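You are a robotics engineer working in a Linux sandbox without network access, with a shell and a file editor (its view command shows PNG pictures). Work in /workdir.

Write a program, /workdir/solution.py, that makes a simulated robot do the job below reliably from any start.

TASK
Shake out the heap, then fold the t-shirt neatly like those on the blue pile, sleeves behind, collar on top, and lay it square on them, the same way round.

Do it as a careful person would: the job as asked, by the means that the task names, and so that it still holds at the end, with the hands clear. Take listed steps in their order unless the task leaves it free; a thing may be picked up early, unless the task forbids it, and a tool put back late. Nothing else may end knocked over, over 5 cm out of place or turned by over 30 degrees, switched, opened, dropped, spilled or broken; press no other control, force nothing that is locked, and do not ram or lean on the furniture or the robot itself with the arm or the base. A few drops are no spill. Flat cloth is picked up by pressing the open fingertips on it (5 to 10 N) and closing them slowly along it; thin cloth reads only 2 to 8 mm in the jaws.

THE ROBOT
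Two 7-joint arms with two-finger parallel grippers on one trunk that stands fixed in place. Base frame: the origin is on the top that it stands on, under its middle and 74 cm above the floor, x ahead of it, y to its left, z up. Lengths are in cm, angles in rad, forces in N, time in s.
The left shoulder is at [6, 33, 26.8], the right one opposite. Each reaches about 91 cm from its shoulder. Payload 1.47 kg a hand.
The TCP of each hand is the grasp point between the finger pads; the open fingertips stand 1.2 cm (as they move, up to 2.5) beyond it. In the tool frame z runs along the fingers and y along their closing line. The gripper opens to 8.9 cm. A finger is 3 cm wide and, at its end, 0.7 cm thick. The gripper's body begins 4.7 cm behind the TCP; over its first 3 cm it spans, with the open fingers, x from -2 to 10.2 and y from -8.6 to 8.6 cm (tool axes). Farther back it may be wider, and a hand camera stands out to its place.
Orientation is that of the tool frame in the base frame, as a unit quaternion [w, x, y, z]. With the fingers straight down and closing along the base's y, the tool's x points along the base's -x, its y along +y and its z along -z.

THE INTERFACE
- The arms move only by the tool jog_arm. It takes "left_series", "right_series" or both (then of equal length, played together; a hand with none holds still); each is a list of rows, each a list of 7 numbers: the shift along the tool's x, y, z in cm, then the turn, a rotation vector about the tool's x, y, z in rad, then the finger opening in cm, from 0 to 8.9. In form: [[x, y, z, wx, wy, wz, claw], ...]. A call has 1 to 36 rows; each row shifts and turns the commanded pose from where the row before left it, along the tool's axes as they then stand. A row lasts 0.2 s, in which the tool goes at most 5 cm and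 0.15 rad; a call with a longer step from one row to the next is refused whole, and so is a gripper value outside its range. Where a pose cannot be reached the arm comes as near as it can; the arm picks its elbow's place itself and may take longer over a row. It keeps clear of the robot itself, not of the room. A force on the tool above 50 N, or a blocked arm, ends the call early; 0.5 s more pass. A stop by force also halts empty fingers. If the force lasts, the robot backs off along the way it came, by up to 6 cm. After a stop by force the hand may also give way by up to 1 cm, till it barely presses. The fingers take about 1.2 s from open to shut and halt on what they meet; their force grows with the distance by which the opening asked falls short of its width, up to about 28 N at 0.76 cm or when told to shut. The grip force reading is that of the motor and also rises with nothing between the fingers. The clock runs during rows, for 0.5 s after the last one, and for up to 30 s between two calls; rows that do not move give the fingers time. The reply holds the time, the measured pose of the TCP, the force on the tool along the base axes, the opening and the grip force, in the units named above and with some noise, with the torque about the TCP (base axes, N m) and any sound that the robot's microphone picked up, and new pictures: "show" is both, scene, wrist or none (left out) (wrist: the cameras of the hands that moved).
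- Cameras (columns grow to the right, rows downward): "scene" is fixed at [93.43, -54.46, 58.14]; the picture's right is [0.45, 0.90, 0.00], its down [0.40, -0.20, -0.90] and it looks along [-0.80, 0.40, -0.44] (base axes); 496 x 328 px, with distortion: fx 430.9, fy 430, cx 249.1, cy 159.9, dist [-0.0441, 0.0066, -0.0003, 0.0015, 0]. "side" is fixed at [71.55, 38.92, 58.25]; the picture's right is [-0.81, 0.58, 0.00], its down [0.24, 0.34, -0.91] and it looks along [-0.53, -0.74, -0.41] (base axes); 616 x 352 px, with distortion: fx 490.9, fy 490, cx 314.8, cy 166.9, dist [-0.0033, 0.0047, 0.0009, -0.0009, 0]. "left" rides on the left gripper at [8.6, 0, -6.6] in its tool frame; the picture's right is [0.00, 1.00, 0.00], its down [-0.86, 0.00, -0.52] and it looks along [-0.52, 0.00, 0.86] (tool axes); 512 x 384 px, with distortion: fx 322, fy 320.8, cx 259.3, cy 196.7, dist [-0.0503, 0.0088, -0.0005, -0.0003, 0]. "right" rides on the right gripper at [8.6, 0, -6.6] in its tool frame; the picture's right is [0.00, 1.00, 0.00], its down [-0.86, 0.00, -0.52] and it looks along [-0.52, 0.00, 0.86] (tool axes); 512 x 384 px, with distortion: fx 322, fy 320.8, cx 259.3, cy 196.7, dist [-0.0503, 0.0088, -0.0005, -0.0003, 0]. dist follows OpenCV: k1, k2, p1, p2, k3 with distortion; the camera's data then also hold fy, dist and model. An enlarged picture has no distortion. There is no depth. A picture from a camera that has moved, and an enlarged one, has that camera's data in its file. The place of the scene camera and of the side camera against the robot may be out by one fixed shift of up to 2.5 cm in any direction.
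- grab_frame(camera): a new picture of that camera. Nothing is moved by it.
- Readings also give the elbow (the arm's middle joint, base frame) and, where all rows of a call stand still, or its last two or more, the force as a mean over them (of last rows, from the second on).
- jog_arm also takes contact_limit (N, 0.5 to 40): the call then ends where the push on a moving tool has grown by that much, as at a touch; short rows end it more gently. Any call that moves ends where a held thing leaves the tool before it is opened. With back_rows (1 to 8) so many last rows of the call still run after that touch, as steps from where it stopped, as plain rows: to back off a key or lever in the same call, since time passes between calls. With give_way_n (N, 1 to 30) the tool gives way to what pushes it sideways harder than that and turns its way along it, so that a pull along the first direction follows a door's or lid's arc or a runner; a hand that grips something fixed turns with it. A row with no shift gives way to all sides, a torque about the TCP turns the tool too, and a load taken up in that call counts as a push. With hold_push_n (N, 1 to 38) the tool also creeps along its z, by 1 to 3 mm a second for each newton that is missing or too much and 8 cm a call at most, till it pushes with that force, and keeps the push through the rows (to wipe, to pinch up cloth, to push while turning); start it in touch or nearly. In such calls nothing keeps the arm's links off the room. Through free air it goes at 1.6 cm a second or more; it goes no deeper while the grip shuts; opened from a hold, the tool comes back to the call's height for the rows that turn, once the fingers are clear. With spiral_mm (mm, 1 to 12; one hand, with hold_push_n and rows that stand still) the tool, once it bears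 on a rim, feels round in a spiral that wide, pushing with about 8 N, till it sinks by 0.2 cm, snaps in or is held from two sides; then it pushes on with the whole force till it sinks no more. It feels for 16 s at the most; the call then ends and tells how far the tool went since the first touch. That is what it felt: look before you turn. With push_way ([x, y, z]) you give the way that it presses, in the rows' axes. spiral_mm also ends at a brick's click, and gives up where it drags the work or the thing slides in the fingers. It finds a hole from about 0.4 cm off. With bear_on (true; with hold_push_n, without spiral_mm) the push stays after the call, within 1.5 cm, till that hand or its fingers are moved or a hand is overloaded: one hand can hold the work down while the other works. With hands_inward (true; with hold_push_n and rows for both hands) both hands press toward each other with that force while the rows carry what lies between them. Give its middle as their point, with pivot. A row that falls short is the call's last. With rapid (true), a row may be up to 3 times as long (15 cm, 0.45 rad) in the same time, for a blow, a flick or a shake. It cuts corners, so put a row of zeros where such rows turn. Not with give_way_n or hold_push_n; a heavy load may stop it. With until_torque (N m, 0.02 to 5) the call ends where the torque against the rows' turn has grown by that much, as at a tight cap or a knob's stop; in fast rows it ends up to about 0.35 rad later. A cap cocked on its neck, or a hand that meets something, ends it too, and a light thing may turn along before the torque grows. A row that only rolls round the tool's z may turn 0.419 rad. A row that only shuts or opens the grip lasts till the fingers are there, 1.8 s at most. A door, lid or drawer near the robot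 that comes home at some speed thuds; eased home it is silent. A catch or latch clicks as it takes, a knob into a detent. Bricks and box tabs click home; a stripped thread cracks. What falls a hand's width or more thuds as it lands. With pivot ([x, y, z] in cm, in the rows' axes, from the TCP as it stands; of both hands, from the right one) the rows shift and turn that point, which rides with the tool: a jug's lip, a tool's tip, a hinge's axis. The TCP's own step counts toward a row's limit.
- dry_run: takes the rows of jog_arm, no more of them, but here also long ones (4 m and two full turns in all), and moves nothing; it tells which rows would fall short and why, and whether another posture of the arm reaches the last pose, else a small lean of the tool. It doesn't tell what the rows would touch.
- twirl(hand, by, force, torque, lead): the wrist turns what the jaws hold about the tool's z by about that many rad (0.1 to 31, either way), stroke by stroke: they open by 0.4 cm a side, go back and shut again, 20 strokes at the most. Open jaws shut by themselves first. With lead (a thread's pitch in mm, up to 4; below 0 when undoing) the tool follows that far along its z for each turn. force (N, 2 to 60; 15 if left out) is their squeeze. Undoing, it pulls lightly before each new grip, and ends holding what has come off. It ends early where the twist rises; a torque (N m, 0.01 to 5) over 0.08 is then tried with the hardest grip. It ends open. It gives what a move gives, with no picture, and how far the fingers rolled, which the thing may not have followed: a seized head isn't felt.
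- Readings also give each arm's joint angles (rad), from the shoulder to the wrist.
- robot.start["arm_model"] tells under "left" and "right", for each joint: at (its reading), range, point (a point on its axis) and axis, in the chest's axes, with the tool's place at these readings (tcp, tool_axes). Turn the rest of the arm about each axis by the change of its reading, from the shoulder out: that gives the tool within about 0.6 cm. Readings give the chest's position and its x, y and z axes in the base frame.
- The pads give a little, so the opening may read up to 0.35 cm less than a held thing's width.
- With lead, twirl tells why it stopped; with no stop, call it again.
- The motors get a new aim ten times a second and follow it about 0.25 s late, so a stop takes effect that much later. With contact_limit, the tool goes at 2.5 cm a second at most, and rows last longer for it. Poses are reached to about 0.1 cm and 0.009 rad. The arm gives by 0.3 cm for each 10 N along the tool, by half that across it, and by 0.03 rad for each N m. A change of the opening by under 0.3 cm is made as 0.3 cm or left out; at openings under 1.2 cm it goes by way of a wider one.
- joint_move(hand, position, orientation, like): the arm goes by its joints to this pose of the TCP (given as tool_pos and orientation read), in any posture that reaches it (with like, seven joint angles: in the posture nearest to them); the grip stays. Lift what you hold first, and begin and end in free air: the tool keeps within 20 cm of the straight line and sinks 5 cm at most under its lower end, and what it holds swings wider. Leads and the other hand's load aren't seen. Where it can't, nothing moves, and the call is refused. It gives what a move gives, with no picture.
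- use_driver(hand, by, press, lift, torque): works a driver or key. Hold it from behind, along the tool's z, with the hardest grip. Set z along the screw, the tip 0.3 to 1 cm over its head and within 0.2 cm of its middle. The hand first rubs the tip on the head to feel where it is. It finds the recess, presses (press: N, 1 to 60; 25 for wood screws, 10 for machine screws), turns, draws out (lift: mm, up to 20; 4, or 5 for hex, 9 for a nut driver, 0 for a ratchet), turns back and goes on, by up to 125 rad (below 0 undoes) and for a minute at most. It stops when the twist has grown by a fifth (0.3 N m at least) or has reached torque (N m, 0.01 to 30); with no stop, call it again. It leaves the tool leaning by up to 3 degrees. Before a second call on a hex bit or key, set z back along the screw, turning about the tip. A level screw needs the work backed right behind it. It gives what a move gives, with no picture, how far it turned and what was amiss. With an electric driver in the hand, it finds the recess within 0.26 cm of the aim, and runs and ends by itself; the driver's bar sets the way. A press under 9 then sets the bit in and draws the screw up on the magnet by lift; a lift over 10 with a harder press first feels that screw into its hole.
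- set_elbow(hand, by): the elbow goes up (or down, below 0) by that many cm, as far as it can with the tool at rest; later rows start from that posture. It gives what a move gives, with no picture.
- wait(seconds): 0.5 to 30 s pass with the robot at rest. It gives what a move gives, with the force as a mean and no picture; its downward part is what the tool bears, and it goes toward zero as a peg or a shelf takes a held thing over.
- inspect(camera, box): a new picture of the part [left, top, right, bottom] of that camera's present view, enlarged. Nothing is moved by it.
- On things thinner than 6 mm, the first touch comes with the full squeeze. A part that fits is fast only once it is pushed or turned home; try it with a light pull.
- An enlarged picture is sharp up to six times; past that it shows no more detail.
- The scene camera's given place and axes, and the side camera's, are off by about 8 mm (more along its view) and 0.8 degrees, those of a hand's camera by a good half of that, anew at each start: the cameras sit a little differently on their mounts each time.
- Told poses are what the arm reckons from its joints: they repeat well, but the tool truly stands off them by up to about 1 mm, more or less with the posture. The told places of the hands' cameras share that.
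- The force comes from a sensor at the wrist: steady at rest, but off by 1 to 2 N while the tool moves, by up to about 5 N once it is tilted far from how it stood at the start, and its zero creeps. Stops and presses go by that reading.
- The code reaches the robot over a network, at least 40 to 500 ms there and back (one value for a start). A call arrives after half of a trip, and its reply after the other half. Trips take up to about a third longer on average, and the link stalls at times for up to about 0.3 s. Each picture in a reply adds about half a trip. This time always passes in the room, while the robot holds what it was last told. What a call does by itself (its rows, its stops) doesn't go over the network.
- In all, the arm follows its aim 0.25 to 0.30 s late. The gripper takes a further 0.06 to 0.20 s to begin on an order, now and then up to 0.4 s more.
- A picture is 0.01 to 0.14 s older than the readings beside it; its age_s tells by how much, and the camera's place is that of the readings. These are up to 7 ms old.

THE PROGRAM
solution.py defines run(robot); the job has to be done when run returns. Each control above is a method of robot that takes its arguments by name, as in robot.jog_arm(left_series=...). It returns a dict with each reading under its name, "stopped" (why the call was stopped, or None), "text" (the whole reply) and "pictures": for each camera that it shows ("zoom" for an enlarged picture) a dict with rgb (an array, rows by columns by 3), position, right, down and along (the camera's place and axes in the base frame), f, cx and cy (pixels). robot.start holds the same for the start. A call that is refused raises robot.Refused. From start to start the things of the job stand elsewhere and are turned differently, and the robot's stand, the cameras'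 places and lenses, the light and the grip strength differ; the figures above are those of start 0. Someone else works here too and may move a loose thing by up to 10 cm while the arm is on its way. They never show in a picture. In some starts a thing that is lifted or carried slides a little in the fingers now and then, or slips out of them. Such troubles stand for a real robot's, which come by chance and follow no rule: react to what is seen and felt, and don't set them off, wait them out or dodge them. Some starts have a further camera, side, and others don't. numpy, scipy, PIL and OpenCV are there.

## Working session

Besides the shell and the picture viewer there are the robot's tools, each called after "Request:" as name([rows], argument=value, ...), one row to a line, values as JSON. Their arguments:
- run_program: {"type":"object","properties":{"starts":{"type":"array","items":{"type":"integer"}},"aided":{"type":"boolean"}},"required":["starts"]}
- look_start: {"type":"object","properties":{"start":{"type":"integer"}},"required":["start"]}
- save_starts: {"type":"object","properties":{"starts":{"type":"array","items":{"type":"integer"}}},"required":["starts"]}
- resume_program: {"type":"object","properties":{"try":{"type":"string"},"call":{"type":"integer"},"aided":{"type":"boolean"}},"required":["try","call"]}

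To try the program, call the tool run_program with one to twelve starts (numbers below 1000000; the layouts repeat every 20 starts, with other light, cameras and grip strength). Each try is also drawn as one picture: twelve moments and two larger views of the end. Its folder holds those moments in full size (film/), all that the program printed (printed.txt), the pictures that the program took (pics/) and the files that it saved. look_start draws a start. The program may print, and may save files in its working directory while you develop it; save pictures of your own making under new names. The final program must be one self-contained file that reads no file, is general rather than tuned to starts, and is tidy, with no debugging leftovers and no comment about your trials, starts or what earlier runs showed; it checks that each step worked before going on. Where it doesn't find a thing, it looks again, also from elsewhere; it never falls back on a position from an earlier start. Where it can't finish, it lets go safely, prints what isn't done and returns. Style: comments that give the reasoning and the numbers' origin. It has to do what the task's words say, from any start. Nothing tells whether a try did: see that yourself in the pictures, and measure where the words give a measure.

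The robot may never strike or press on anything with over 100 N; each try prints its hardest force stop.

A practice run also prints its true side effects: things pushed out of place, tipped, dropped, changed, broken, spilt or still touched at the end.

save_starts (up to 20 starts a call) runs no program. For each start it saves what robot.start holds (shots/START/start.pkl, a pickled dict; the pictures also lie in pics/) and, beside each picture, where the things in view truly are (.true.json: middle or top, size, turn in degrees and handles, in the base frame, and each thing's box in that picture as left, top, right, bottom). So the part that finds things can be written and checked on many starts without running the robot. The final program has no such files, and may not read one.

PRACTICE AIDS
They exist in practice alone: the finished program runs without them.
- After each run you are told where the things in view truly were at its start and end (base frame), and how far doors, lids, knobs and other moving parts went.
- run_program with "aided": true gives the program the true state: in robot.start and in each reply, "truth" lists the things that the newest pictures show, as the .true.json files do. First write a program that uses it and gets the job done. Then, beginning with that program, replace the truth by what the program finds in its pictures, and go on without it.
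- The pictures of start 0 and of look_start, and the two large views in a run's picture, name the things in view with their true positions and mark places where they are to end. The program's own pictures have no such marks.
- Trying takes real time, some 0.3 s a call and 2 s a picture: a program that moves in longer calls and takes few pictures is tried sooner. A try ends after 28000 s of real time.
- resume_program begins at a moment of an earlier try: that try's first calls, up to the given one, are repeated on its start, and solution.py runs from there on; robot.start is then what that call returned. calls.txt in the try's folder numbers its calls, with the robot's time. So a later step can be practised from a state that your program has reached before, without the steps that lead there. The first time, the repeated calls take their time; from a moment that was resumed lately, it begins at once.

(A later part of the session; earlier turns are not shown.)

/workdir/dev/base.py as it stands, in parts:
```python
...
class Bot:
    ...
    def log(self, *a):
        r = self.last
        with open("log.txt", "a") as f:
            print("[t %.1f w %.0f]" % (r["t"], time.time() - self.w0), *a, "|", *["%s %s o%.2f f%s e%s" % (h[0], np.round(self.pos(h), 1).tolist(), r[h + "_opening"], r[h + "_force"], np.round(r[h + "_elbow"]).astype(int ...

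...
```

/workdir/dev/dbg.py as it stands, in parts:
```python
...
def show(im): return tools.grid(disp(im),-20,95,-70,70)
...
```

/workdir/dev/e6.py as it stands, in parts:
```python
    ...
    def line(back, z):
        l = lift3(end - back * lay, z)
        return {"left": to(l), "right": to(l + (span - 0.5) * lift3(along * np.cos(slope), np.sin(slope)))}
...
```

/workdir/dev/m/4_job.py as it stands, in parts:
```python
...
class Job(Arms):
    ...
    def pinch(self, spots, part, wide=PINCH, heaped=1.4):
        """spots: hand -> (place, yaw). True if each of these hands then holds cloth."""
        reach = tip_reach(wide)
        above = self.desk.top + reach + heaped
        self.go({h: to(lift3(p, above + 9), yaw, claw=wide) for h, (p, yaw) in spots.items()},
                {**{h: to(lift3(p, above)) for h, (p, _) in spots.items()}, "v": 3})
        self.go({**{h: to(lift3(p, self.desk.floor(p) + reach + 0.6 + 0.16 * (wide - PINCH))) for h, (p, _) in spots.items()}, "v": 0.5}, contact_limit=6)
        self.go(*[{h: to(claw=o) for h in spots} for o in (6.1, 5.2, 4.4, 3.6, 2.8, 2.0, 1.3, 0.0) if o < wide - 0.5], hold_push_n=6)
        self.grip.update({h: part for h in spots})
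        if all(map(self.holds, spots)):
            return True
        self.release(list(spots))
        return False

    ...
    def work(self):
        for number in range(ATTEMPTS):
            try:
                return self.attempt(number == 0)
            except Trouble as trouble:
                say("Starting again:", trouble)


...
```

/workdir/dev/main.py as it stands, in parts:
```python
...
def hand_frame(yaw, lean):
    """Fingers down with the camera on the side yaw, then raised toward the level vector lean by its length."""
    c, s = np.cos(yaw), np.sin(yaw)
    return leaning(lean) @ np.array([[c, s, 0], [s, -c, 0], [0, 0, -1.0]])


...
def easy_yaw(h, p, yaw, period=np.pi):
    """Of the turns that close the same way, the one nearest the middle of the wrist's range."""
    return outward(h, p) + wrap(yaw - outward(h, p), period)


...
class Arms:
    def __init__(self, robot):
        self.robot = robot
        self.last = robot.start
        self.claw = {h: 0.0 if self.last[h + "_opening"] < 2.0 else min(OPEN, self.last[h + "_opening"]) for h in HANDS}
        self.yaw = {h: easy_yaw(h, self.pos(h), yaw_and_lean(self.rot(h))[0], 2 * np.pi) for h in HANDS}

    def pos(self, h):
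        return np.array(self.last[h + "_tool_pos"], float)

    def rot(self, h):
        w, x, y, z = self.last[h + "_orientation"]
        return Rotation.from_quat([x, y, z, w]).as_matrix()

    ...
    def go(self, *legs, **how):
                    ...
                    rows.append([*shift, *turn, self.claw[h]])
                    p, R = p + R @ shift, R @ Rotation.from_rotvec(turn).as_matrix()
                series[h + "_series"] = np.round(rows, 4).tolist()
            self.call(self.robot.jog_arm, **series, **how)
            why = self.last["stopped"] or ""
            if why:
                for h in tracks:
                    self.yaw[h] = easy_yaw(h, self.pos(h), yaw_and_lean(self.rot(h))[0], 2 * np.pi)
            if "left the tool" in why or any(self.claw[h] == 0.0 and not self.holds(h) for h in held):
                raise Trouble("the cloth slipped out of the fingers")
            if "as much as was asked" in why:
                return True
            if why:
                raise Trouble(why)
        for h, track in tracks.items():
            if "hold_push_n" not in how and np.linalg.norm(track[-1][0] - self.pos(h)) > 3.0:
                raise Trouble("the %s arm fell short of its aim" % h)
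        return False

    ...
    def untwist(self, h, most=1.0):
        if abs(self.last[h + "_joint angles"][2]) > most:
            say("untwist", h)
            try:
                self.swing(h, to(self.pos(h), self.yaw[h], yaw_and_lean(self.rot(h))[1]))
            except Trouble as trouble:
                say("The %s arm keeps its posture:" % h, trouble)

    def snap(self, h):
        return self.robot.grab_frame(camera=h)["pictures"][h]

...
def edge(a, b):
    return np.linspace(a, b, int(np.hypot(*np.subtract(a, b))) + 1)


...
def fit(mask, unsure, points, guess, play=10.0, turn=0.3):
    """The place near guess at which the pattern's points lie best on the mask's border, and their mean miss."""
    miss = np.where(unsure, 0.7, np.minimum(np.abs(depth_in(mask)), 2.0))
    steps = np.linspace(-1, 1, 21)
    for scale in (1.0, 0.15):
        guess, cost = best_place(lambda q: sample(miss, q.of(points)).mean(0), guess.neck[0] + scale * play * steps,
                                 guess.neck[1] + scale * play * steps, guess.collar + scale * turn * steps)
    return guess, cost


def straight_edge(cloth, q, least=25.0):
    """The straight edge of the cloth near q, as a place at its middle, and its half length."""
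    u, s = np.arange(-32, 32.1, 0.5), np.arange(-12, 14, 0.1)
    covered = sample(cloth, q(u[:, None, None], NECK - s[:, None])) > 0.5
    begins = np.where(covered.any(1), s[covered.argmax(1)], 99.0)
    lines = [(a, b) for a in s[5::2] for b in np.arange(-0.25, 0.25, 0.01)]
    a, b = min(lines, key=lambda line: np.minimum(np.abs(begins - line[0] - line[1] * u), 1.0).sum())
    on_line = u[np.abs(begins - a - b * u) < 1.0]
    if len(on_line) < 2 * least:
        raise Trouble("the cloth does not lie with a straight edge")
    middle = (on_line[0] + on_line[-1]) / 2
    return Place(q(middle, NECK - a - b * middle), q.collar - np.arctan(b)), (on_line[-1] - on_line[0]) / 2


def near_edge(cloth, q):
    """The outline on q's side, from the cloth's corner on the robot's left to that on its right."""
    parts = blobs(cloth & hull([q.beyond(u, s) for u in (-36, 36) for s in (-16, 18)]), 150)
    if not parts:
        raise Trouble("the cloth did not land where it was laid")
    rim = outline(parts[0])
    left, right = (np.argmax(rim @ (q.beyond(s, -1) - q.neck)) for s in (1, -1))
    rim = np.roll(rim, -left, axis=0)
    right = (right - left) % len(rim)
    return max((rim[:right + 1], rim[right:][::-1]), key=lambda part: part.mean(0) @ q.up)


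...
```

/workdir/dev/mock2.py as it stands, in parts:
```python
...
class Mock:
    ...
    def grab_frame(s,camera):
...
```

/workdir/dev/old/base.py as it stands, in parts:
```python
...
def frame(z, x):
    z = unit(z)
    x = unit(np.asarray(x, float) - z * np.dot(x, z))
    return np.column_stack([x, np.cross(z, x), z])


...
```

```bash
cd /workdir/dev; cp -r m m_025b; cat > m/1_move.py <<'E'
"""Shakes out a heaped t-shirt, folds it like those on the blue pile and lays it square on them.

A heap's shape cannot be read, but a hanging t-shirt's is known, so the work goes from corner to corner:

1. One hand takes what sticks out of the heap farthest, as a rule a sleeve, lifts the t-shirt and shakes it.
2. The lowest point is then the hem's opposite corner. It is laid on the table, where the other hand takes it.
3. Stretched between these two, the t-shirt hangs with its other sleeve lowest; that is taken in the same way.
4. Held by both sleeves, it is laid down hem first, and taken by the hem's two ends.
5. It is laid out flat and lifted by the line of the cross fold: the lower half folds behind.
6. It is lifted by the line of one side fold: that sleeve folds behind. Laid on the pile with the other sleeve
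   first and the body drawn back over it, it gets its second side fold and ends with the collar on top.

Each step is checked, by the fingers' opening, by the hands' span or in a picture. If one fails, the work begins
again from the corner that is still held, or from the table. Only the hands' cameras are used, because their places
are known best. Lengths are in cm, angles in rad, places in the base frame.
"""
import cv2
import numpy as np
from scipy import ndimage
from scipy.spatial.transform import Rotation, Slerp

# ----------------------------------------------------------------------------------------------------- Moving

HANDS = ("left", "right")
SIDE = {"left": 1, "right": -1}
OTHER = {"left": "right", "right": "left"}
UP = np.array([0.0, 0.0, 1.0])

# From the robot's description.
SHOULDER = {"left": np.array([6.0, 33.0, 26.8]), "right": np.array([6.0, -33.0, 26.8])}
OPEN = 8.9
CAM_AT = np.array([8.6, 0.0, -6.6])
CAM_TILT = np.arctan2(0.52, 0.86)

# From the arm model: the wrist lies 24.7 behind the TCP and 7.6 toward the shoulder. Upper arm and forearm add up
# to 64.4; at 61 the elbow is still bent enough to move smoothly.
WRIST_BEHIND, WRIST_ASIDE, ARM_LENGTH = 24.7, 7.6, 61.0


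class Trouble(Exception):
    """A step did not work."""


def unit(v):
    v = np.asarray(v, float)
    return v / (np.linalg.norm(v) + 1e-12)


def heading(a):
    return np.stack([np.cos(a), np.sin(a)], -1)


def angle(v):
    return float(np.arctan2(v[1], v[0]))


def wrap(a, period=2 * np.pi):
    return (a + period / 2) % period - period / 2


def lift3(xy, z):
    """The points above xy at height z."""
    xy = np.asarray(xy, float)[..., :2]
    return np.concatenate([xy, np.broadcast_to(np.asarray(z, float)[..., None], xy.shape[:-1] + (1,))], -1)


def distance(h, p):
    """The level distance from this hand's shoulder."""
    return np.linalg.norm(np.asarray(p, float)[..., :2] - SHOULDER[h][:2], axis=-1)


def outward(h, p):
    return angle(np.asarray(p, float)[:2] - SHOULDER[h][:2])


def leaning(lean):
    return Rotation.from_rotvec([lean[1], -lean[0], 0.0]).as_matrix()


def hand_frame(yaw, lean):
    """Fingers down with the camera on the side yaw, then raised toward the level vector lean by its length."""
    c, s = np.cos(yaw), np.sin(yaw)
    return leaning(lean) @ np.array([[c, s, 0], [s, -c, 0], [0, 0, -1.0]])


def yaw_and_lean(R):
    lean = unit(R[:2, 2]) * np.arccos(np.clip(-R[2, 2], -1, 1))
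    return angle(leaning(lean).T @ R[:, 0]), lean


def reaching(h, p, lean, way=None):
    """The lean, with as much more (outward, or nearer to the line way) as brings the wrist within the arm's length."""
    out = heading(outward(h, p))
    way = out if way is None else unit(out + 2 * (out @ way) * way)
    leans = lean + np.arange(0, 2.4, 0.01)[:, None] * way
    turns = Rotation.from_rotvec(np.c_[leans[:, 1], -leans[:, 0], np.zeros(len(leans))])
    far = np.linalg.norm(p + turns.apply(WRIST_BEHIND * UP - WRIST_ASIDE * lift3(out, 0.0)) - SHOULDER[h], axis=1)
    return leans[np.argmax(far <= max(ARM_LENGTH, far.min()))]


def tucked(h, p):
    """A lamp leans over the left shoulder from behind. When that hand is high and within 46 of its shoulder, fingers
    that point back keep the wrist out, and so the elbow in front of the lamp."""
    lean = np.clip((46 - distance(h, p)) / 24, 0, 0.7) * np.clip((p[2] - 12) / 20, 0, 1) * (h == "left")
    return -lean * heading(outward(h, p))


def easy_yaw(h, p, yaw, period=np.pi):
    """Of the turns that close the same way, the one nearest the middle of the wrist's range."""
    return outward(h, p) + wrap(yaw - outward(h, p), period)


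def tip_reach(opening):
    """How far the fingertips stand beyond the TCP. They swing on links of 5.5: 1.2 when open, 2.5 when shut."""
    return 1.2 + np.sqrt(5.5 ** 2 - (3.55 - (OPEN - opening) / 2) ** 2) - 4.2


def to(p=None, yaw=None, lean=None, claw=None, way=None):
    """A hand's aim; what is left out stays as it is."""
    return dict(p=None if p is None else np.asarray(p, float), yaw=yaw, claw=claw, way=way,
                lean=None if lean is None else np.asarray(lean, float))


def eye_at(eye, yaw, back=0.0):
    """The aim that puts the hand's camera at eye, looking down and by the angle back toward the hand's side."""
    lean = (CAM_TILT - back) * heading(yaw)
    return to(np.asarray(eye, float) - hand_frame(yaw, lean) @ CAM_AT, yaw, lean, OPEN)


def path(h, start, aim, shares):
    """The poses at these shares of the straight way to aim. With no lean asked, the hand leans as its reach needs."""
    p0, R0, claw, yaw0 = start
    lean0 = yaw_and_lean(R0)[1]
    p1, yaw1, lean1, claw = (old if aim[key] is None else aim[key] for key, old in
                             (("p", p0), ("yaw", yaw0), ("lean", lean0), ("claw", claw)))
    free = aim["p"] is not None and aim["lean"] is None
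    p, yaw = p0 + np.outer(shares, p1 - p0), yaw0 + shares * (yaw1 - yaw0)
    if free:
        leans = lean0 + np.outer(shares * (2 - shares), tucked(h, p1) - lean0)
    else:
        leans = lean0 + np.outer(shares, lean1 - lean0)
    if free or np.linalg.norm(p1 - p0) > 0.01:
        leans = [lean0] + [reaching(h, at, lean, aim["way"]) for at, lean in zip(p[1:], leans[1:])]
    return p, Rotation.from_matrix([hand_frame(*pose) for pose in zip(yaw, leans)]), claw, yaw


class Arms:
    """Moves given in the base frame, and the robot's last readings."""

    def __init__(self, robot):
        self.robot = robot
        self.last = robot.start
        self.claw = {h: min(OPEN, self.last[h + "_opening"]) for h in HANDS}
        # A yaw is counted on through whole turns, so that no move winds the wrist up.
        self.yaw = {h: self.read_yaw(h) for h in HANDS}

    def pos(self, h):
        return np.array(self.last[h + "_tool_pos"], float)

    def rot(self, h):
        w, x, y, z = self.last[h + "_orientation"]
        return Rotation.from_quat([x, y, z, w]).as_matrix()

    def lean(self, h):
        return yaw_and_lean(self.rot(h))[1]

    def read_yaw(self, h):
        return easy_yaw(h, self.pos(h), yaw_and_lean(self.rot(h))[0], 2 * np.pi)

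    def span(self):
        return float(np.linalg.norm(self.pos("left") - self.pos("right")))

    def holds(self, h):
        """Shut jaws read 0 when empty, and 0.2 or more with cloth in them."""
        return self.claw[h] == 0.0 and self.last[h + "_opening"] > 0.1

    def tracks(self, legs):
        """The poses, row by row, through the legs. A leg maps hands to aims; "v" is its cm a row, "n" its least
        number of rows, and with "calm" it starts and ends softly. Turns stay under the rows' limits too."""
        hands = [h for h in HANDS if any(h in leg for leg in legs)]
        tracks = {h: [(self.pos(h), self.rot(h), self.claw[h], self.yaw[h] + wrap(self.read_yaw(h) - self.yaw[h]))]
                  for h in hands}
        steps = np.linspace(0, 1, 25)
        for leg in legs:
            shares = (1 - np.cos(np.pi * steps)) / 2 if "calm" in leg else steps
            paths = {h: path(h, tracks[h][-1], leg.get(h, to()), shares) for h in hands}
            v = leg.get("v", 4.5)
            rows = np.full(len(steps) - 1, leg.get("n", 1) / (len(steps) - 1))
            for p, R, _, _ in paths.values():
                rows = np.maximum(rows, np.linalg.norm(np.diff(p, axis=0), axis=1).max() / v)
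                rows = np.maximum(rows, (R[:-1].inv() * R[1:]).magnitude() / (0.4 if v > 5 else 0.125))
            rows = np.r_[0, np.cumsum(rows)]
            at = np.interp(np.linspace(0, rows[-1], int(np.ceil(rows[-1] - 1e-3)) + 1)[1:], rows, steps)
            for h, (p, R, claw, yaw) in paths.items():
                tracks[h] += zip(np.transpose([np.interp(at, steps, c) for c in p.T]), Slerp(steps, R)(at).as_matrix(),
                                 [claw] * len(at), np.interp(at, steps, yaw))
        return {h: track[1:] for h, track in tracks.items()}

    def go(self, *legs, **how):
        """Plays the legs, 36 rows a call, and checks that the arms arrived with what they held.
        True if a contact_limit ended them."""
        tracks = self.tracks(legs)
        held = [h for h in HANDS if self.holds(h)]
        most = 3 if how.get("rapid") else 1
        for i in range(0, len(next(iter(tracks.values()))), 36):
            series = {}
            for h, track in tracks.items():
                p, R, rows = self.pos(h), self.rot(h), []
                for p1, R1, self.claw[h], self.yaw[h] in track[i:i + 36]:
                    shift, turn = R.T @ (p1 - p), Rotation.from_matrix(R.T @ R1).as_rotvec()
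                    shift = shift / max(1, np.linalg.norm(shift) / (4.98 * most))
                    turn = turn / max(1, np.linalg.norm(turn) / (0.149 * most))
                    rows.append([*shift, *turn, self.claw[h]])
                    p, R = p + R @ shift, R @ Rotation.from_rotvec(turn).as_matrix()
                series[h + "_series"] = np.round(rows, 4).tolist()
            self.call(self.robot.jog_arm, **series, **how)
            why = self.last["stopped"] or ""
            if why:
                self.yaw.update({h: self.read_yaw(h) for h in tracks})
            if "left the tool" in why or any(self.claw[h] == 0.0 and not self.holds(h) for h in held):
                raise Trouble("the cloth slipped out of the fingers")
            if "as much as was asked" in why:
                return True
            if why:
                raise Trouble(why)
        for h, track in tracks.items():
            if "hold_push_n" not in how and np.linalg.norm(track[-1][0] - self.pos(h)) > 3.0:
                raise Trouble("the %s arm fell short of its aim" % h)
        return False

    def call(self, control, **arguments):
        try:
            self.last = control(**arguments)
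        except self.robot.Refused as refusal:
            raise Trouble(str(refusal)) from None

    def glide(self, aims):
        """Carries hanging cloth without setting it swinging: 13 rows are about two of its periods."""
        self.go({**aims, "calm": True, "n": 13}, {"n": 2})

    def swing(self, h, aim):
        """Goes by the joints, into the plain posture: the elbow above the line from shoulder to wrist."""
        R = hand_frame(aim["yaw"], aim["lean"])
        out = outward(h, aim["p"] - WRIST_BEHIND * R[:, 2])
        x, y, z, w = Rotation.from_matrix(R).as_quat().tolist()
        self.call(self.robot.joint_move, hand=h, position=aim["p"].tolist(), orientation=[w, x, y, z],
                  like=[-SIDE[h] * out, 0.0, 0.0, 1.6, 0.0, 1.3, SIDE[h] * float(wrap(aim["yaw"] - out))])
        self.yaw[h] = aim["yaw"]

    def untwist(self, h):
        """The elbow drifts sideways over many moves, toward the other arm or the lamp. Past 1 rad it is put back."""
        if abs(self.last[h + "_joint angles"][2]) > 1.0:
            try:
                self.swing(h, to(self.pos(h), self.yaw[h], self.lean(h)))
            except Trouble as trouble:
                print("The %s arm keeps its posture: %s." % (h, trouble))

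    def snap(self, h):
        return self.robot.grab_frame(camera=h)["pictures"][h]

    def stretch(self, most, force):
        """Draws the hands apart till the cloth between them pulls with that force. Gives their span."""
        d = unit(self.pos("left") - self.pos("right")) * (most - self.span()) / 2
        self.go({**{h: to(self.pos(h) + SIDE[h] * d) for h in HANDS}, "v": 0.5}, contact_limit=force)
        return self.span()

    def shake(self, hands, nod=0.39):
        """Two quick strokes down and up. The left hand nods on the way down, by what one rapid row allows, so that
        its wrist stays out and its elbow does not swing back toward the lamp."""
        up = {h: to(self.pos(h), lean=self.lean(h)) for h in hands}
        down = {h: to(self.pos(h) - 11 * UP, lean=self.lean(h) - (h == "left") * nod * heading(outward(h, self.pos(h))))
                for h in hands}
        self.go(*[{**down, "v": 14}, {"n": 1}, {**up, "v": 14}, {"n": 1}] * 2, rapid=True)

    def release(self, hands):
        """Opens, then rises off the cloth; only a little where the hand is high already."""
        self.go({h: to(claw=4.0) for h in hands},
                {**{h: to(self.pos(h) + np.clip(60 - self.pos(h)[2], 4, 12) * UP) for h in hands}, "v": 3.5})
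E
cat > m/2_see.py <<'E'


# ----------------------------------------------------------------------------------------------------- Seeing

# All masks and maps lie on one grid over the table, 4 cells to the cm, which covers what the arms reach.
PX = 4.0
ORIGIN = np.array([-20.0, -70.0])
GRID = np.stack(np.meshgrid(ORIGIN[0] + np.arange(460) / PX, ORIGIN[1] + np.arange(560) / PX), -1)


def project(pic, P):
    """The pixels at which points appear, by OpenCV's lens model. Far outside the picture that model folds back."""
    d = np.asarray(P, float) - pic["position"]
    depth = np.maximum(d @ pic["along"], 1e-3)
    x, y = np.clip(d @ pic["right"] / depth, -1.6, 1.6), np.clip(d @ pic["down"] / depth, -1.6, 1.6)
    k1, k2, p1, p2, k3 = pic.get("dist", np.zeros(5))
    r2 = x * x + y * y
    g = 1 + r2 * (k1 + r2 * (k2 + r2 * k3))
    return np.stack([pic["cx"] + pic["f"] * (x * g + 2 * p1 * x * y + p2 * (r2 + 2 * x * x)),
                     pic["cy"] + pic.get("fy", pic["f"]) * (y * g + p1 * (r2 + 2 * y * y) + 2 * p2 * x * y)], -1)


def disc(radius):
    n = 2 * int(round(radius * PX)) + 1
    return cv2.getStructuringElement(cv2.MORPH_ELLIPSE, (n, n))


def opened(mask, radius):
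    return cv2.morphologyEx(mask.astype(np.uint8), cv2.MORPH_OPEN, disc(radius)) > 0


def grown(mask, radius):
    return cv2.dilate(mask.astype(np.uint8), disc(radius)) > 0


def depth_in(mask):
    """The distance to the mask's border, positive inside."""
    m = mask.astype(np.uint8)
    return (cv2.distanceTransform(m, cv2.DIST_L2, 5) - cv2.distanceTransform(1 - m, cv2.DIST_L2, 5)) / PX


def sample(field, xy):
    ij = (np.asarray(xy, float)[..., :2] - ORIGIN) * PX
    values = ndimage.map_coordinates(field.astype(np.float32), ij.reshape(-1, 2).T[::-1], order=1, mode="nearest")
    return values.reshape(ij.shape[:-1])


def blobs(mask, least):
    """The mask's parts of at least that many square cm, the largest first."""
    n, labels, stats, _ = cv2.connectedComponentsWithStats(mask.astype(np.uint8))
    order = sorted(range(1, n), key=lambda i: -stats[i, 4])
    return [ndimage.binary_fill_holes(labels == i) for i in order if stats[i, 4] >= least * PX * PX]


def outline(mask):
    found, _ = cv2.findContours(mask.astype(np.uint8), cv2.RETR_EXTERNAL, cv2.CHAIN_APPROX_NONE)
    return max(found, key=cv2.contourArea)[:, 0] / PX + ORIGIN


def hull(points):
    mask = np.zeros(GRID.shape[:2], np.uint8)
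    corners = cv2.convexHull(np.asarray(points, np.float32))[:, 0]
    cv2.fillPoly(mask, [np.round((corners - ORIGIN) * PX * 16).astype(np.int32)], 1, shift=4)
    return mask > 0


class TopView:
    """A hand camera's picture, redrawn on the grid for things at height z.

    The tint is blue less red, over the brightness, so it hardly depends on the light: about 0.3 for the cloth,
    0 for the table and -0.25 for the floor. The limits lie between these, with room for a colour cast."""

    def __init__(self, pic, z):
        self.pic, self.z = pic, z
        rgb = pic["rgb"]
        c = cv2.GaussianBlur(rgb.astype(np.float32), (0, 0), 0.7)
        # The open fingers hide part of the picture: two boxes in the tool frame, and 14 pixels round them.
        clear = np.ones(rgb.shape[:2], np.uint8)
        for side in (1, -1):
            box = np.array([(a, side * b, d) for a in (-1.5, 1.5) for b in (4.45, 7.0) for d in (-3.5, 1.2)]) - CAM_AT
            ahead = box @ [-np.sin(CAM_TILT), 0, np.cos(CAM_TILT)]
            below = box @ [-np.cos(CAM_TILT), 0, -np.sin(CAM_TILT)]
            finger = np.c_[pic["cx"] + pic["f"] * box[:, 1] / ahead, pic["cy"] + pic["f"] * below / ahead]
            cv2.fillConvexPoly(clear, cv2.convexHull(finger.astype(np.int32)), 0)
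        clear = cv2.erode(clear, np.ones((29, 29), np.uint8))
        uv = project(pic, lift3(GRID, z)).astype(np.float32)
        self.rgb, self.tint, clear = (cv2.remap(image, uv[..., 0], uv[..., 1], cv2.INTER_LINEAR) for image in
                                      (rgb, (c[..., 2] - c[..., 0]) / (c.sum(-1) + 30), clear.astype(np.float32)))
        self.seen = clear > 0.99
        self.blue = (self.tint > 0.11) & self.seen

    def shown_at(self, xy, z):
        """Where a point at another height appears in this view."""
        eye = self.pic["position"]
        return eye[:2] + (xy - eye[:2]) * (eye[2] - self.z) / (eye[2] - z)


def table_top(views):
    """The table, or None: it is pale and colourless, or covered with blue cloth, where the floor is brown."""
    pale = np.any([v.seen & ((v.tint > -0.085) & (v.rgb.max(-1) > 110) | v.blue) for v in views], 0)
    floor = np.any([v.seen & (v.tint < -0.11) for v in views], 0)
    tops = blobs(opened(pale & ~floor, 1.5), 1000)
    return hull(outline(tops[0])) if tops else None


def tip_way(mask, tip):
    """The way that a corner points, from the last 6 cm of it."""
    return unit(tip - GRID[mask & (np.linalg.norm(GRID - tip, axis=-1) < 6)].mean(0))


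def tips(mask):
    """The points of the outline that stick out of the cloth's bulk, the farthest first. A sleeve is under 12 wide
    where it ends, so a disc of radius 6 does not enter it."""
    bulk = opened(mask, min(6.0, 0.7 * depth_in(mask).max()))
    rim = outline(mask)
    out = -sample(depth_in(bulk), rim)
    peaks = np.flatnonzero(out == ndimage.maximum_filter1d(out, int(12 * PX), mode="wrap"))
    return rim[peaks[np.argsort(-out[peaks])]]
E
cat > m/3_plan.py <<'E'


# The t-shirt's pattern, as measured on it: u runs across from its middle, v from the hem to the back of the neck at
# 64. The body is 48 wide and a sleeve ends at (35.5, 56). TOP_EDGE is the line of neck and shoulder.
NECK = 64.0
TOP_EDGE = [(0, 64.4), (4, 64.8), (7.3, 66.2), (9, 65.0), (11, 64.3), (14, 63.4), (17, 62.3), (20, 61.1)]
# Those on the pile are folded to 28 by 36. That puts the side folds at u = +-HALF and the cross fold at v = FOLD.
HALF = 14.2
FOLD = 29.8


def top_edge(half):
    u = np.arange(-half, half + 0.1, 0.5)
    return np.c_[u, np.interp(np.abs(u), *np.transpose(TOP_EDGE))]


def segment(a, b):
    return np.linspace(a, b, int(np.hypot(*np.subtract(a, b))) + 1)


# The outline of the pile's top face, which lies a little inside its rounded folds.
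PILE = np.vstack([top_edge(13.0), segment((13.85, 62), (13.85, 32)), segment((12, 30.8), (-12, 30.8)),
                  segment((-13.85, 32), (-13.85, 62))])


class Place:
    """Where the pattern lies: the back of its neck, and the way from hem to collar. It may hold many at once.
    A place also serves as a track to lay cloth on: the cloth first touches at neck, and is drawn away from up."""

    def __init__(self, neck, collar):
        self.neck, self.collar = np.asarray(neck, float), collar
        self.up = heading(collar)
        self.across = heading(collar - np.pi / 2)

    def __call__(self, u, v):
        return self.neck + u * self.across + (v - NECK) * self.up

    def of(self, points):
        return np.array([self(u, v) for u, v in points])

    def beyond(self, left, s):
        """The point s along the track, and so much to the robot's left of it."""
        return self(left * np.sign(self.across[..., 1:]), NECK - s)


def best_place(cost, xs, ys, collars):
    x, y, a = np.meshgrid(xs, ys, collars, indexing="ij")
    places = Place(np.c_[x.ravel(), y.ravel()], a.ravel())
    costs = cost(places)
    i = np.argmin(costs)
    return Place(places.neck[i], places.collar[i]), float(costs[i])


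def fit(mask, unsure, points, guess, play, turn):
    """The place near guess at which the pattern's points lie best on the mask's border, and their mean miss.
    A point counts 2 at most, and 0.7 where the border cannot be seen: worse than a hit, better than a miss."""
    miss = np.where(unsure, 0.7, np.minimum(np.abs(depth_in(mask)), 2.0))
    steps = np.linspace(-1, 1, 21)
    for scale in (1.0, 0.15):
        guess, cost = best_place(lambda q: sample(miss, q.of(points)).mean(0), guess.neck[0] + scale * play * steps,
                                 guess.neck[1] + scale * play * steps, guess.collar + scale * turn * steps)
    return guess, cost


def straight_edge(cloth, q):
    """The straight edge at which the cloth begins on the track q, as a place at its middle, and its half length."""
    u, s = np.arange(-32, 32.1, 0.5), np.arange(-12, 14, 0.1)
    covered = sample(cloth, q(u[:, None, None], NECK - s[:, None])) > 0.5
    begins = np.where(covered.any(1), s[covered.argmax(1)], 99.0)
    lines = [(a, b) for a in s[5::2] for b in np.arange(-0.25, 0.25, 0.01)]
    a, b = min(lines, key=lambda line: np.minimum(np.abs(begins - line[0] - line[1] * u), 1.0).sum())
    on_line = u[np.abs(begins - a - b * u) < 1.0]
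    if len(on_line) < 20:
        raise Trouble("the cloth does not lie with a straight edge")
    middle = (on_line[0] + on_line[-1]) / 2
    return Place(q(middle, NECK - a - b * middle), q.collar - np.arctan(b)), (on_line[-1] - on_line[0]) / 2


def near_edge(cloth, q):
    """The outline where the track q begins, from the cloth's corner on the robot's left to that on its right."""
    parts = blobs(cloth & hull([q.beyond(u, s) for u in (-36, 36) for s in (-16, 18)]), 150)
    if not parts:
        raise Trouble("the cloth did not land where it was laid")
    rim = outline(parts[0])
    left, right = (np.argmax(rim @ (q.beyond(s, -1) - q.neck)) for s in (1, -1))
    rim = np.roll(rim, -left, axis=0)
    right = (right - left) % len(rim)
    return max((rim[:right + 1], rim[right:][::-1]), key=lambda part: part.mean(0) @ q.up)


def neckline(view, q):
    """How far from its place in q the front's neckline lies, as (u, v); None if it does not show.

    The collar's seam is a thin dark arc that comes down to v = 56.8 on the front only. It is 3 to 5 % darker than
    the cloth beside it, the weave and soft creases under 1 %; three quarters of the arc must be over 1.6 %."""
    u, v = np.meshgrid(np.arange(-16, 16, 0.125), np.arange(48, 70, 0.125), indexing="ij")
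    at = project(view.pic, lift3(q(u[..., None], v[..., None]), view.z)).astype(np.float32)
    light = np.log(cv2.remap(view.pic["rgb"][..., 2].astype(np.float32), at[..., 0], at[..., 1], cv2.INTER_LINEAR) + 5)
    dark = cv2.GaussianBlur(light, (0, 0), 6) - cv2.GaussianBlur(light, (0, 0), 1.5)
    du, dv, bend, x = np.meshgrid(np.arange(-4, 4.1, 0.25), np.arange(-4, 3.1, 0.25), np.arange(0.08, 0.135, 0.01),
                                  np.arange(-6, 6.1, 0.25), indexing="ij")
    along = ndimage.map_coordinates(dark, [(x + du + 16) * 8, (56.8 + dv + bend * x * x - 48) * 8], order=1)
    clear = np.percentile(along, 25, axis=-1)
    best = np.unravel_index(np.argmax(clear), clear.shape)
    return np.array([du[best][0], dv[best][0]]) if clear[best] > 0.016 else None


# --------------------------------------------------------------------------------------------------- Planning

# How far along its track a t-shirt is drawn before a hand lets go: enough to bare a corner or the hem, and
# little enough to stay on the table.
LAID = 27.0


def short(have, want):
    return np.maximum(want - have, 0.0) ** 2


class Desk:
    """The table, the pile on it, and the best place for each step.

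    The table is hardly larger than the t-shirt, so each step's place is sought anew. Its cost is the sum of the
    squares of all that it falls short by, in cm: of room for the cloth and of easy reach for the hands. The points
    that are tested are those of the pattern and of the step's own path."""

    def __init__(self, table, pile, top):
        # The trunk and the two arms stand on the table, on feet of these radii.
        stands = np.linalg.norm(GRID, axis=-1) < 5.5
        for h in HANDS:
            stands |= distance(h, GRID) < 7.0
        self.table, self.pile, self.top = table, pile, top
        self.inside = depth_in(table)
        self.off_stands = -depth_in(stands)
        self.off_pile = -depth_in(hull(pile.of(PILE)))
        # The room round each point: on the bare table, and on any level face, the pile's top too.
        self.free = np.minimum(np.minimum(self.off_pile, self.inside + 0.5), self.off_stands - 3.0)
        self.level = np.maximum(self.free, -self.off_pile)

    def floor(self, p, margin=0.0):
        """The height of what lies under p, or within the margin of it."""
        return self.top if sample(self.off_pile, p) < margin else 0.0

    def pile_in(self, view):
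        """Where the pile shows in this view, with its sides."""
        rim = self.pile.of(PILE)
        return grown(hull(np.vstack([view.shown_at(rim, 0.0), view.shown_at(rim, self.top)])), 1.5)

    def shirt_in(self, view):
        """The blue cloth that is not the pile."""
        parts = blobs(opened(view.blue & ~self.pile_in(view), 0.3), 15)
        return np.any(parts, 0) if parts else np.zeros_like(view.blue)

    def unsure(self, view):
        """Where the cloth's border in this view may be that of the pile, the picture or the table."""
        return self.pile_in(view) | grown(~view.seen, 1.0) | (self.inside < 1.5)

    def near_hand(self):
        """The hand at the collar's end in the last lay. With the pile straight beside the left arm the right one
        reaches across under it; with the pile turned by over 20 degrees the arms work side by side."""
        return "right" if self.pile.up[1] < 0.35 else "left"

    def bare(self, p, room):
        """Cloth that is to be found and pinched needs bare table round it."""
        return short(sample(self.free, p), room)

    def borne(self, p):
        """Other cloth may lie on the pile, and hang a little over the table's edge."""
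        return 0.3 * short(sample(self.inside, p), 0.0) + short(sample(self.off_stands, p), 2.0)

    @staticmethod
    def low(h, p, least=24.0, most=67.0):
        """On the table a hand stands upright from 24 to 67 off its shoulder, and is clear of the trunk beyond 22."""
        return (short(distance(h, p), least) + short(most, distance(h, p))
                + short(np.linalg.norm(p, axis=-1), 22.0) + short(p[..., 0], 16.0))

    def high(self, h, p, least=24.0, most=62.0):
        """A raised hand leans, so its wrist needs more room to the trunk. The left one also keeps from the lamp,
        which reaches farther over it where the robot stands turned to the table, as the pile shows."""
        room = np.maximum(np.interp(self.pile.up[1], [0.1, 0.6], [28.0, 12.0]), 0.5 * p[..., 0] - 4.0)
        return 0.3 * (short(distance(h, p), least) + short(most, distance(h, p)) + 3 * short(p[..., 0], 17.0)
                      + 3 * short(np.linalg.norm(p, axis=-1), 26.0)
                      + (h == "left") * (0.5 * short(room, p[..., 1]) + short(distance(h, p), 27.0)))

    @staticmethod
    def choose(cost, middle, most):
        """The cheapest place before the robot whose way is within most degrees of middle."""
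        return best_place(lambda q: cost(q) + 0.005 * (np.degrees(q.collar) - middle) ** 2, np.arange(0, 56.0),
                          np.arange(-45, 21.0), np.radians(np.arange(middle - most, middle + most + 1, 4)))[0]

    def for_tip(self, holder):
        """The track for one hand. Its fingers are to point along it, because the rest of the cloth hangs to the
        side that they point to, and so lands behind the lowest corner and not on it."""
        def cost(q):
            start, end = q.beyond(0, -4), q.beyond(SIDE[holder] * 17, 26)
            pointing = ((SHOULDER[holder][:2] - start) * q.up).sum(-1) / np.maximum(distance(holder, start), 1.0)
            return (self.bare(q.neck, 13.0) + self.bare(q.beyond(0, 14), 8.0) + self.borne(end)
                    + self.low(OTHER[holder], q.neck, 28, 58) + self.high(holder, start, 28, 56)
                    + self.high(holder, end, 30, 66) + 400 * short(pointing, 0.45)
                    + 3 * short(start[:, 0], 30.0) + short(-q.neck[:, 1], 4.0))
        return self.choose(cost, 180, 40)

    def for_holding(self):
        """Where both hands can draw apart by the t-shirt's whole diagonal."""
        def cost(q):
            return short(q.neck[:, 0], 30.0) + self.high("left", q.beyond(46, 0), 0) + sum(
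                self.high(h, q.beyond(s * 38, 0), 28, 46) + 0.3 * self.bare(q.beyond(s * 13, 0), 8.0)
                for h, s in SIDE.items())
        return self.choose(cost, 180, 16)

    def laying(self, q, hands, ends, dropping):
        """The cost of a lay with both hands, which start at hands and end at ends to the left of the track."""
        cost = self.borne(q.beyond(0, 18))
        for h in HANDS:
            cost = cost + self.high(h, q.beyond(hands[h], -3), 20) + 0.5 * self.high(h, q.beyond(hands[h], 16), 20, 72)
            if h in dropping:
                end = q.beyond(ends[h], LAID)
                cost = cost + self.low(h, end) + 0.5 * short(sample(self.inside, end), 6.0)
            else:
                cost = cost + self.high(h, q.beyond(ends[h], LAID - 2), 20, 72)
        return cost

    def for_corner(self, hands, ends, taker):
        def cost(q):
            return (self.bare(q.neck, 11.0) + self.bare(q.beyond(0, 8), 8.0)
                    + short(sample(self.off_pile, q.neck), 12.0) + sum(self.low(h, q.neck, 26, 62) for h in HANDS)
                    + self.laying(q, hands, ends, [taker]))
        return self.choose(cost, 180, 32)

    def for_hem(self, hands, ends):
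        def cost(q):
            return self.laying(q, hands, ends, HANDS) + self.bare(q.neck, 10.0) + sum(
                3 * self.bare(q.beyond(s * 21, 2), 6.0) + 2 * self.low(h, q.beyond(s * 21, 0))
                + self.borne(q.beyond(s * 21, 16)) for h, s in SIDE.items())
        return self.choose(cost, 180, 28)

    def for_fold_line(self):
        def cost(q):
            total = 0.0
            for h, s in SIDE.items():
                spot = q.beyond(s * 19, NECK - FOLD)
                total = (total + 3 * short(sample(self.level, spot), 5.0) + self.low(h, spot)
                         + self.high(h, q.beyond(s * 22, 16), 19) + self.low(h, q.beyond(s * 22, NECK - 4), 24, 72)
                         + self.borne(q.beyond(s * 22, 18))
                         + 0.1 * short(sample(self.inside, q.beyond(s * 15, NECK)), -5.0))
            return total
        return self.choose(cost, 180, 48)

    def for_cross_fold(self):
        """Beside the pile and nearly the same way round, with the line of the outer side fold on the bare table."""
        near = self.near_hand()

        def cost(q):
            a, b = q(-HALF, 56), q(-HALF, FOLD + 2)
            total = (self.bare(a, 8.0) + self.bare(b, 8.0) + self.low(near, a, 26) + self.low(OTHER[near], b, 26)
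                     + sum(self.bare(q(u, v), 3.0) for u, v in ((-20, FOLD), (0, FOLD), (14, 63)))
                     + self.borne(q(0, 68)))
            for h, s in SIDE.items():
                total = (total + 0.4 * self.high(h, q(s * 21, 66), 20) + self.low(h, q(s * 21, FOLD - 3), 24, 70)
                         + self.borne(q(s * 24, 60)) + self.borne(q(s * 24, FOLD)) + 0.3 * self.borne(q(s * 33, 52)))
            return total
        return self.choose(cost, np.clip(np.degrees(self.pile.collar) % 360, 150, 210), 20)
E
```

```text
(no output)
```

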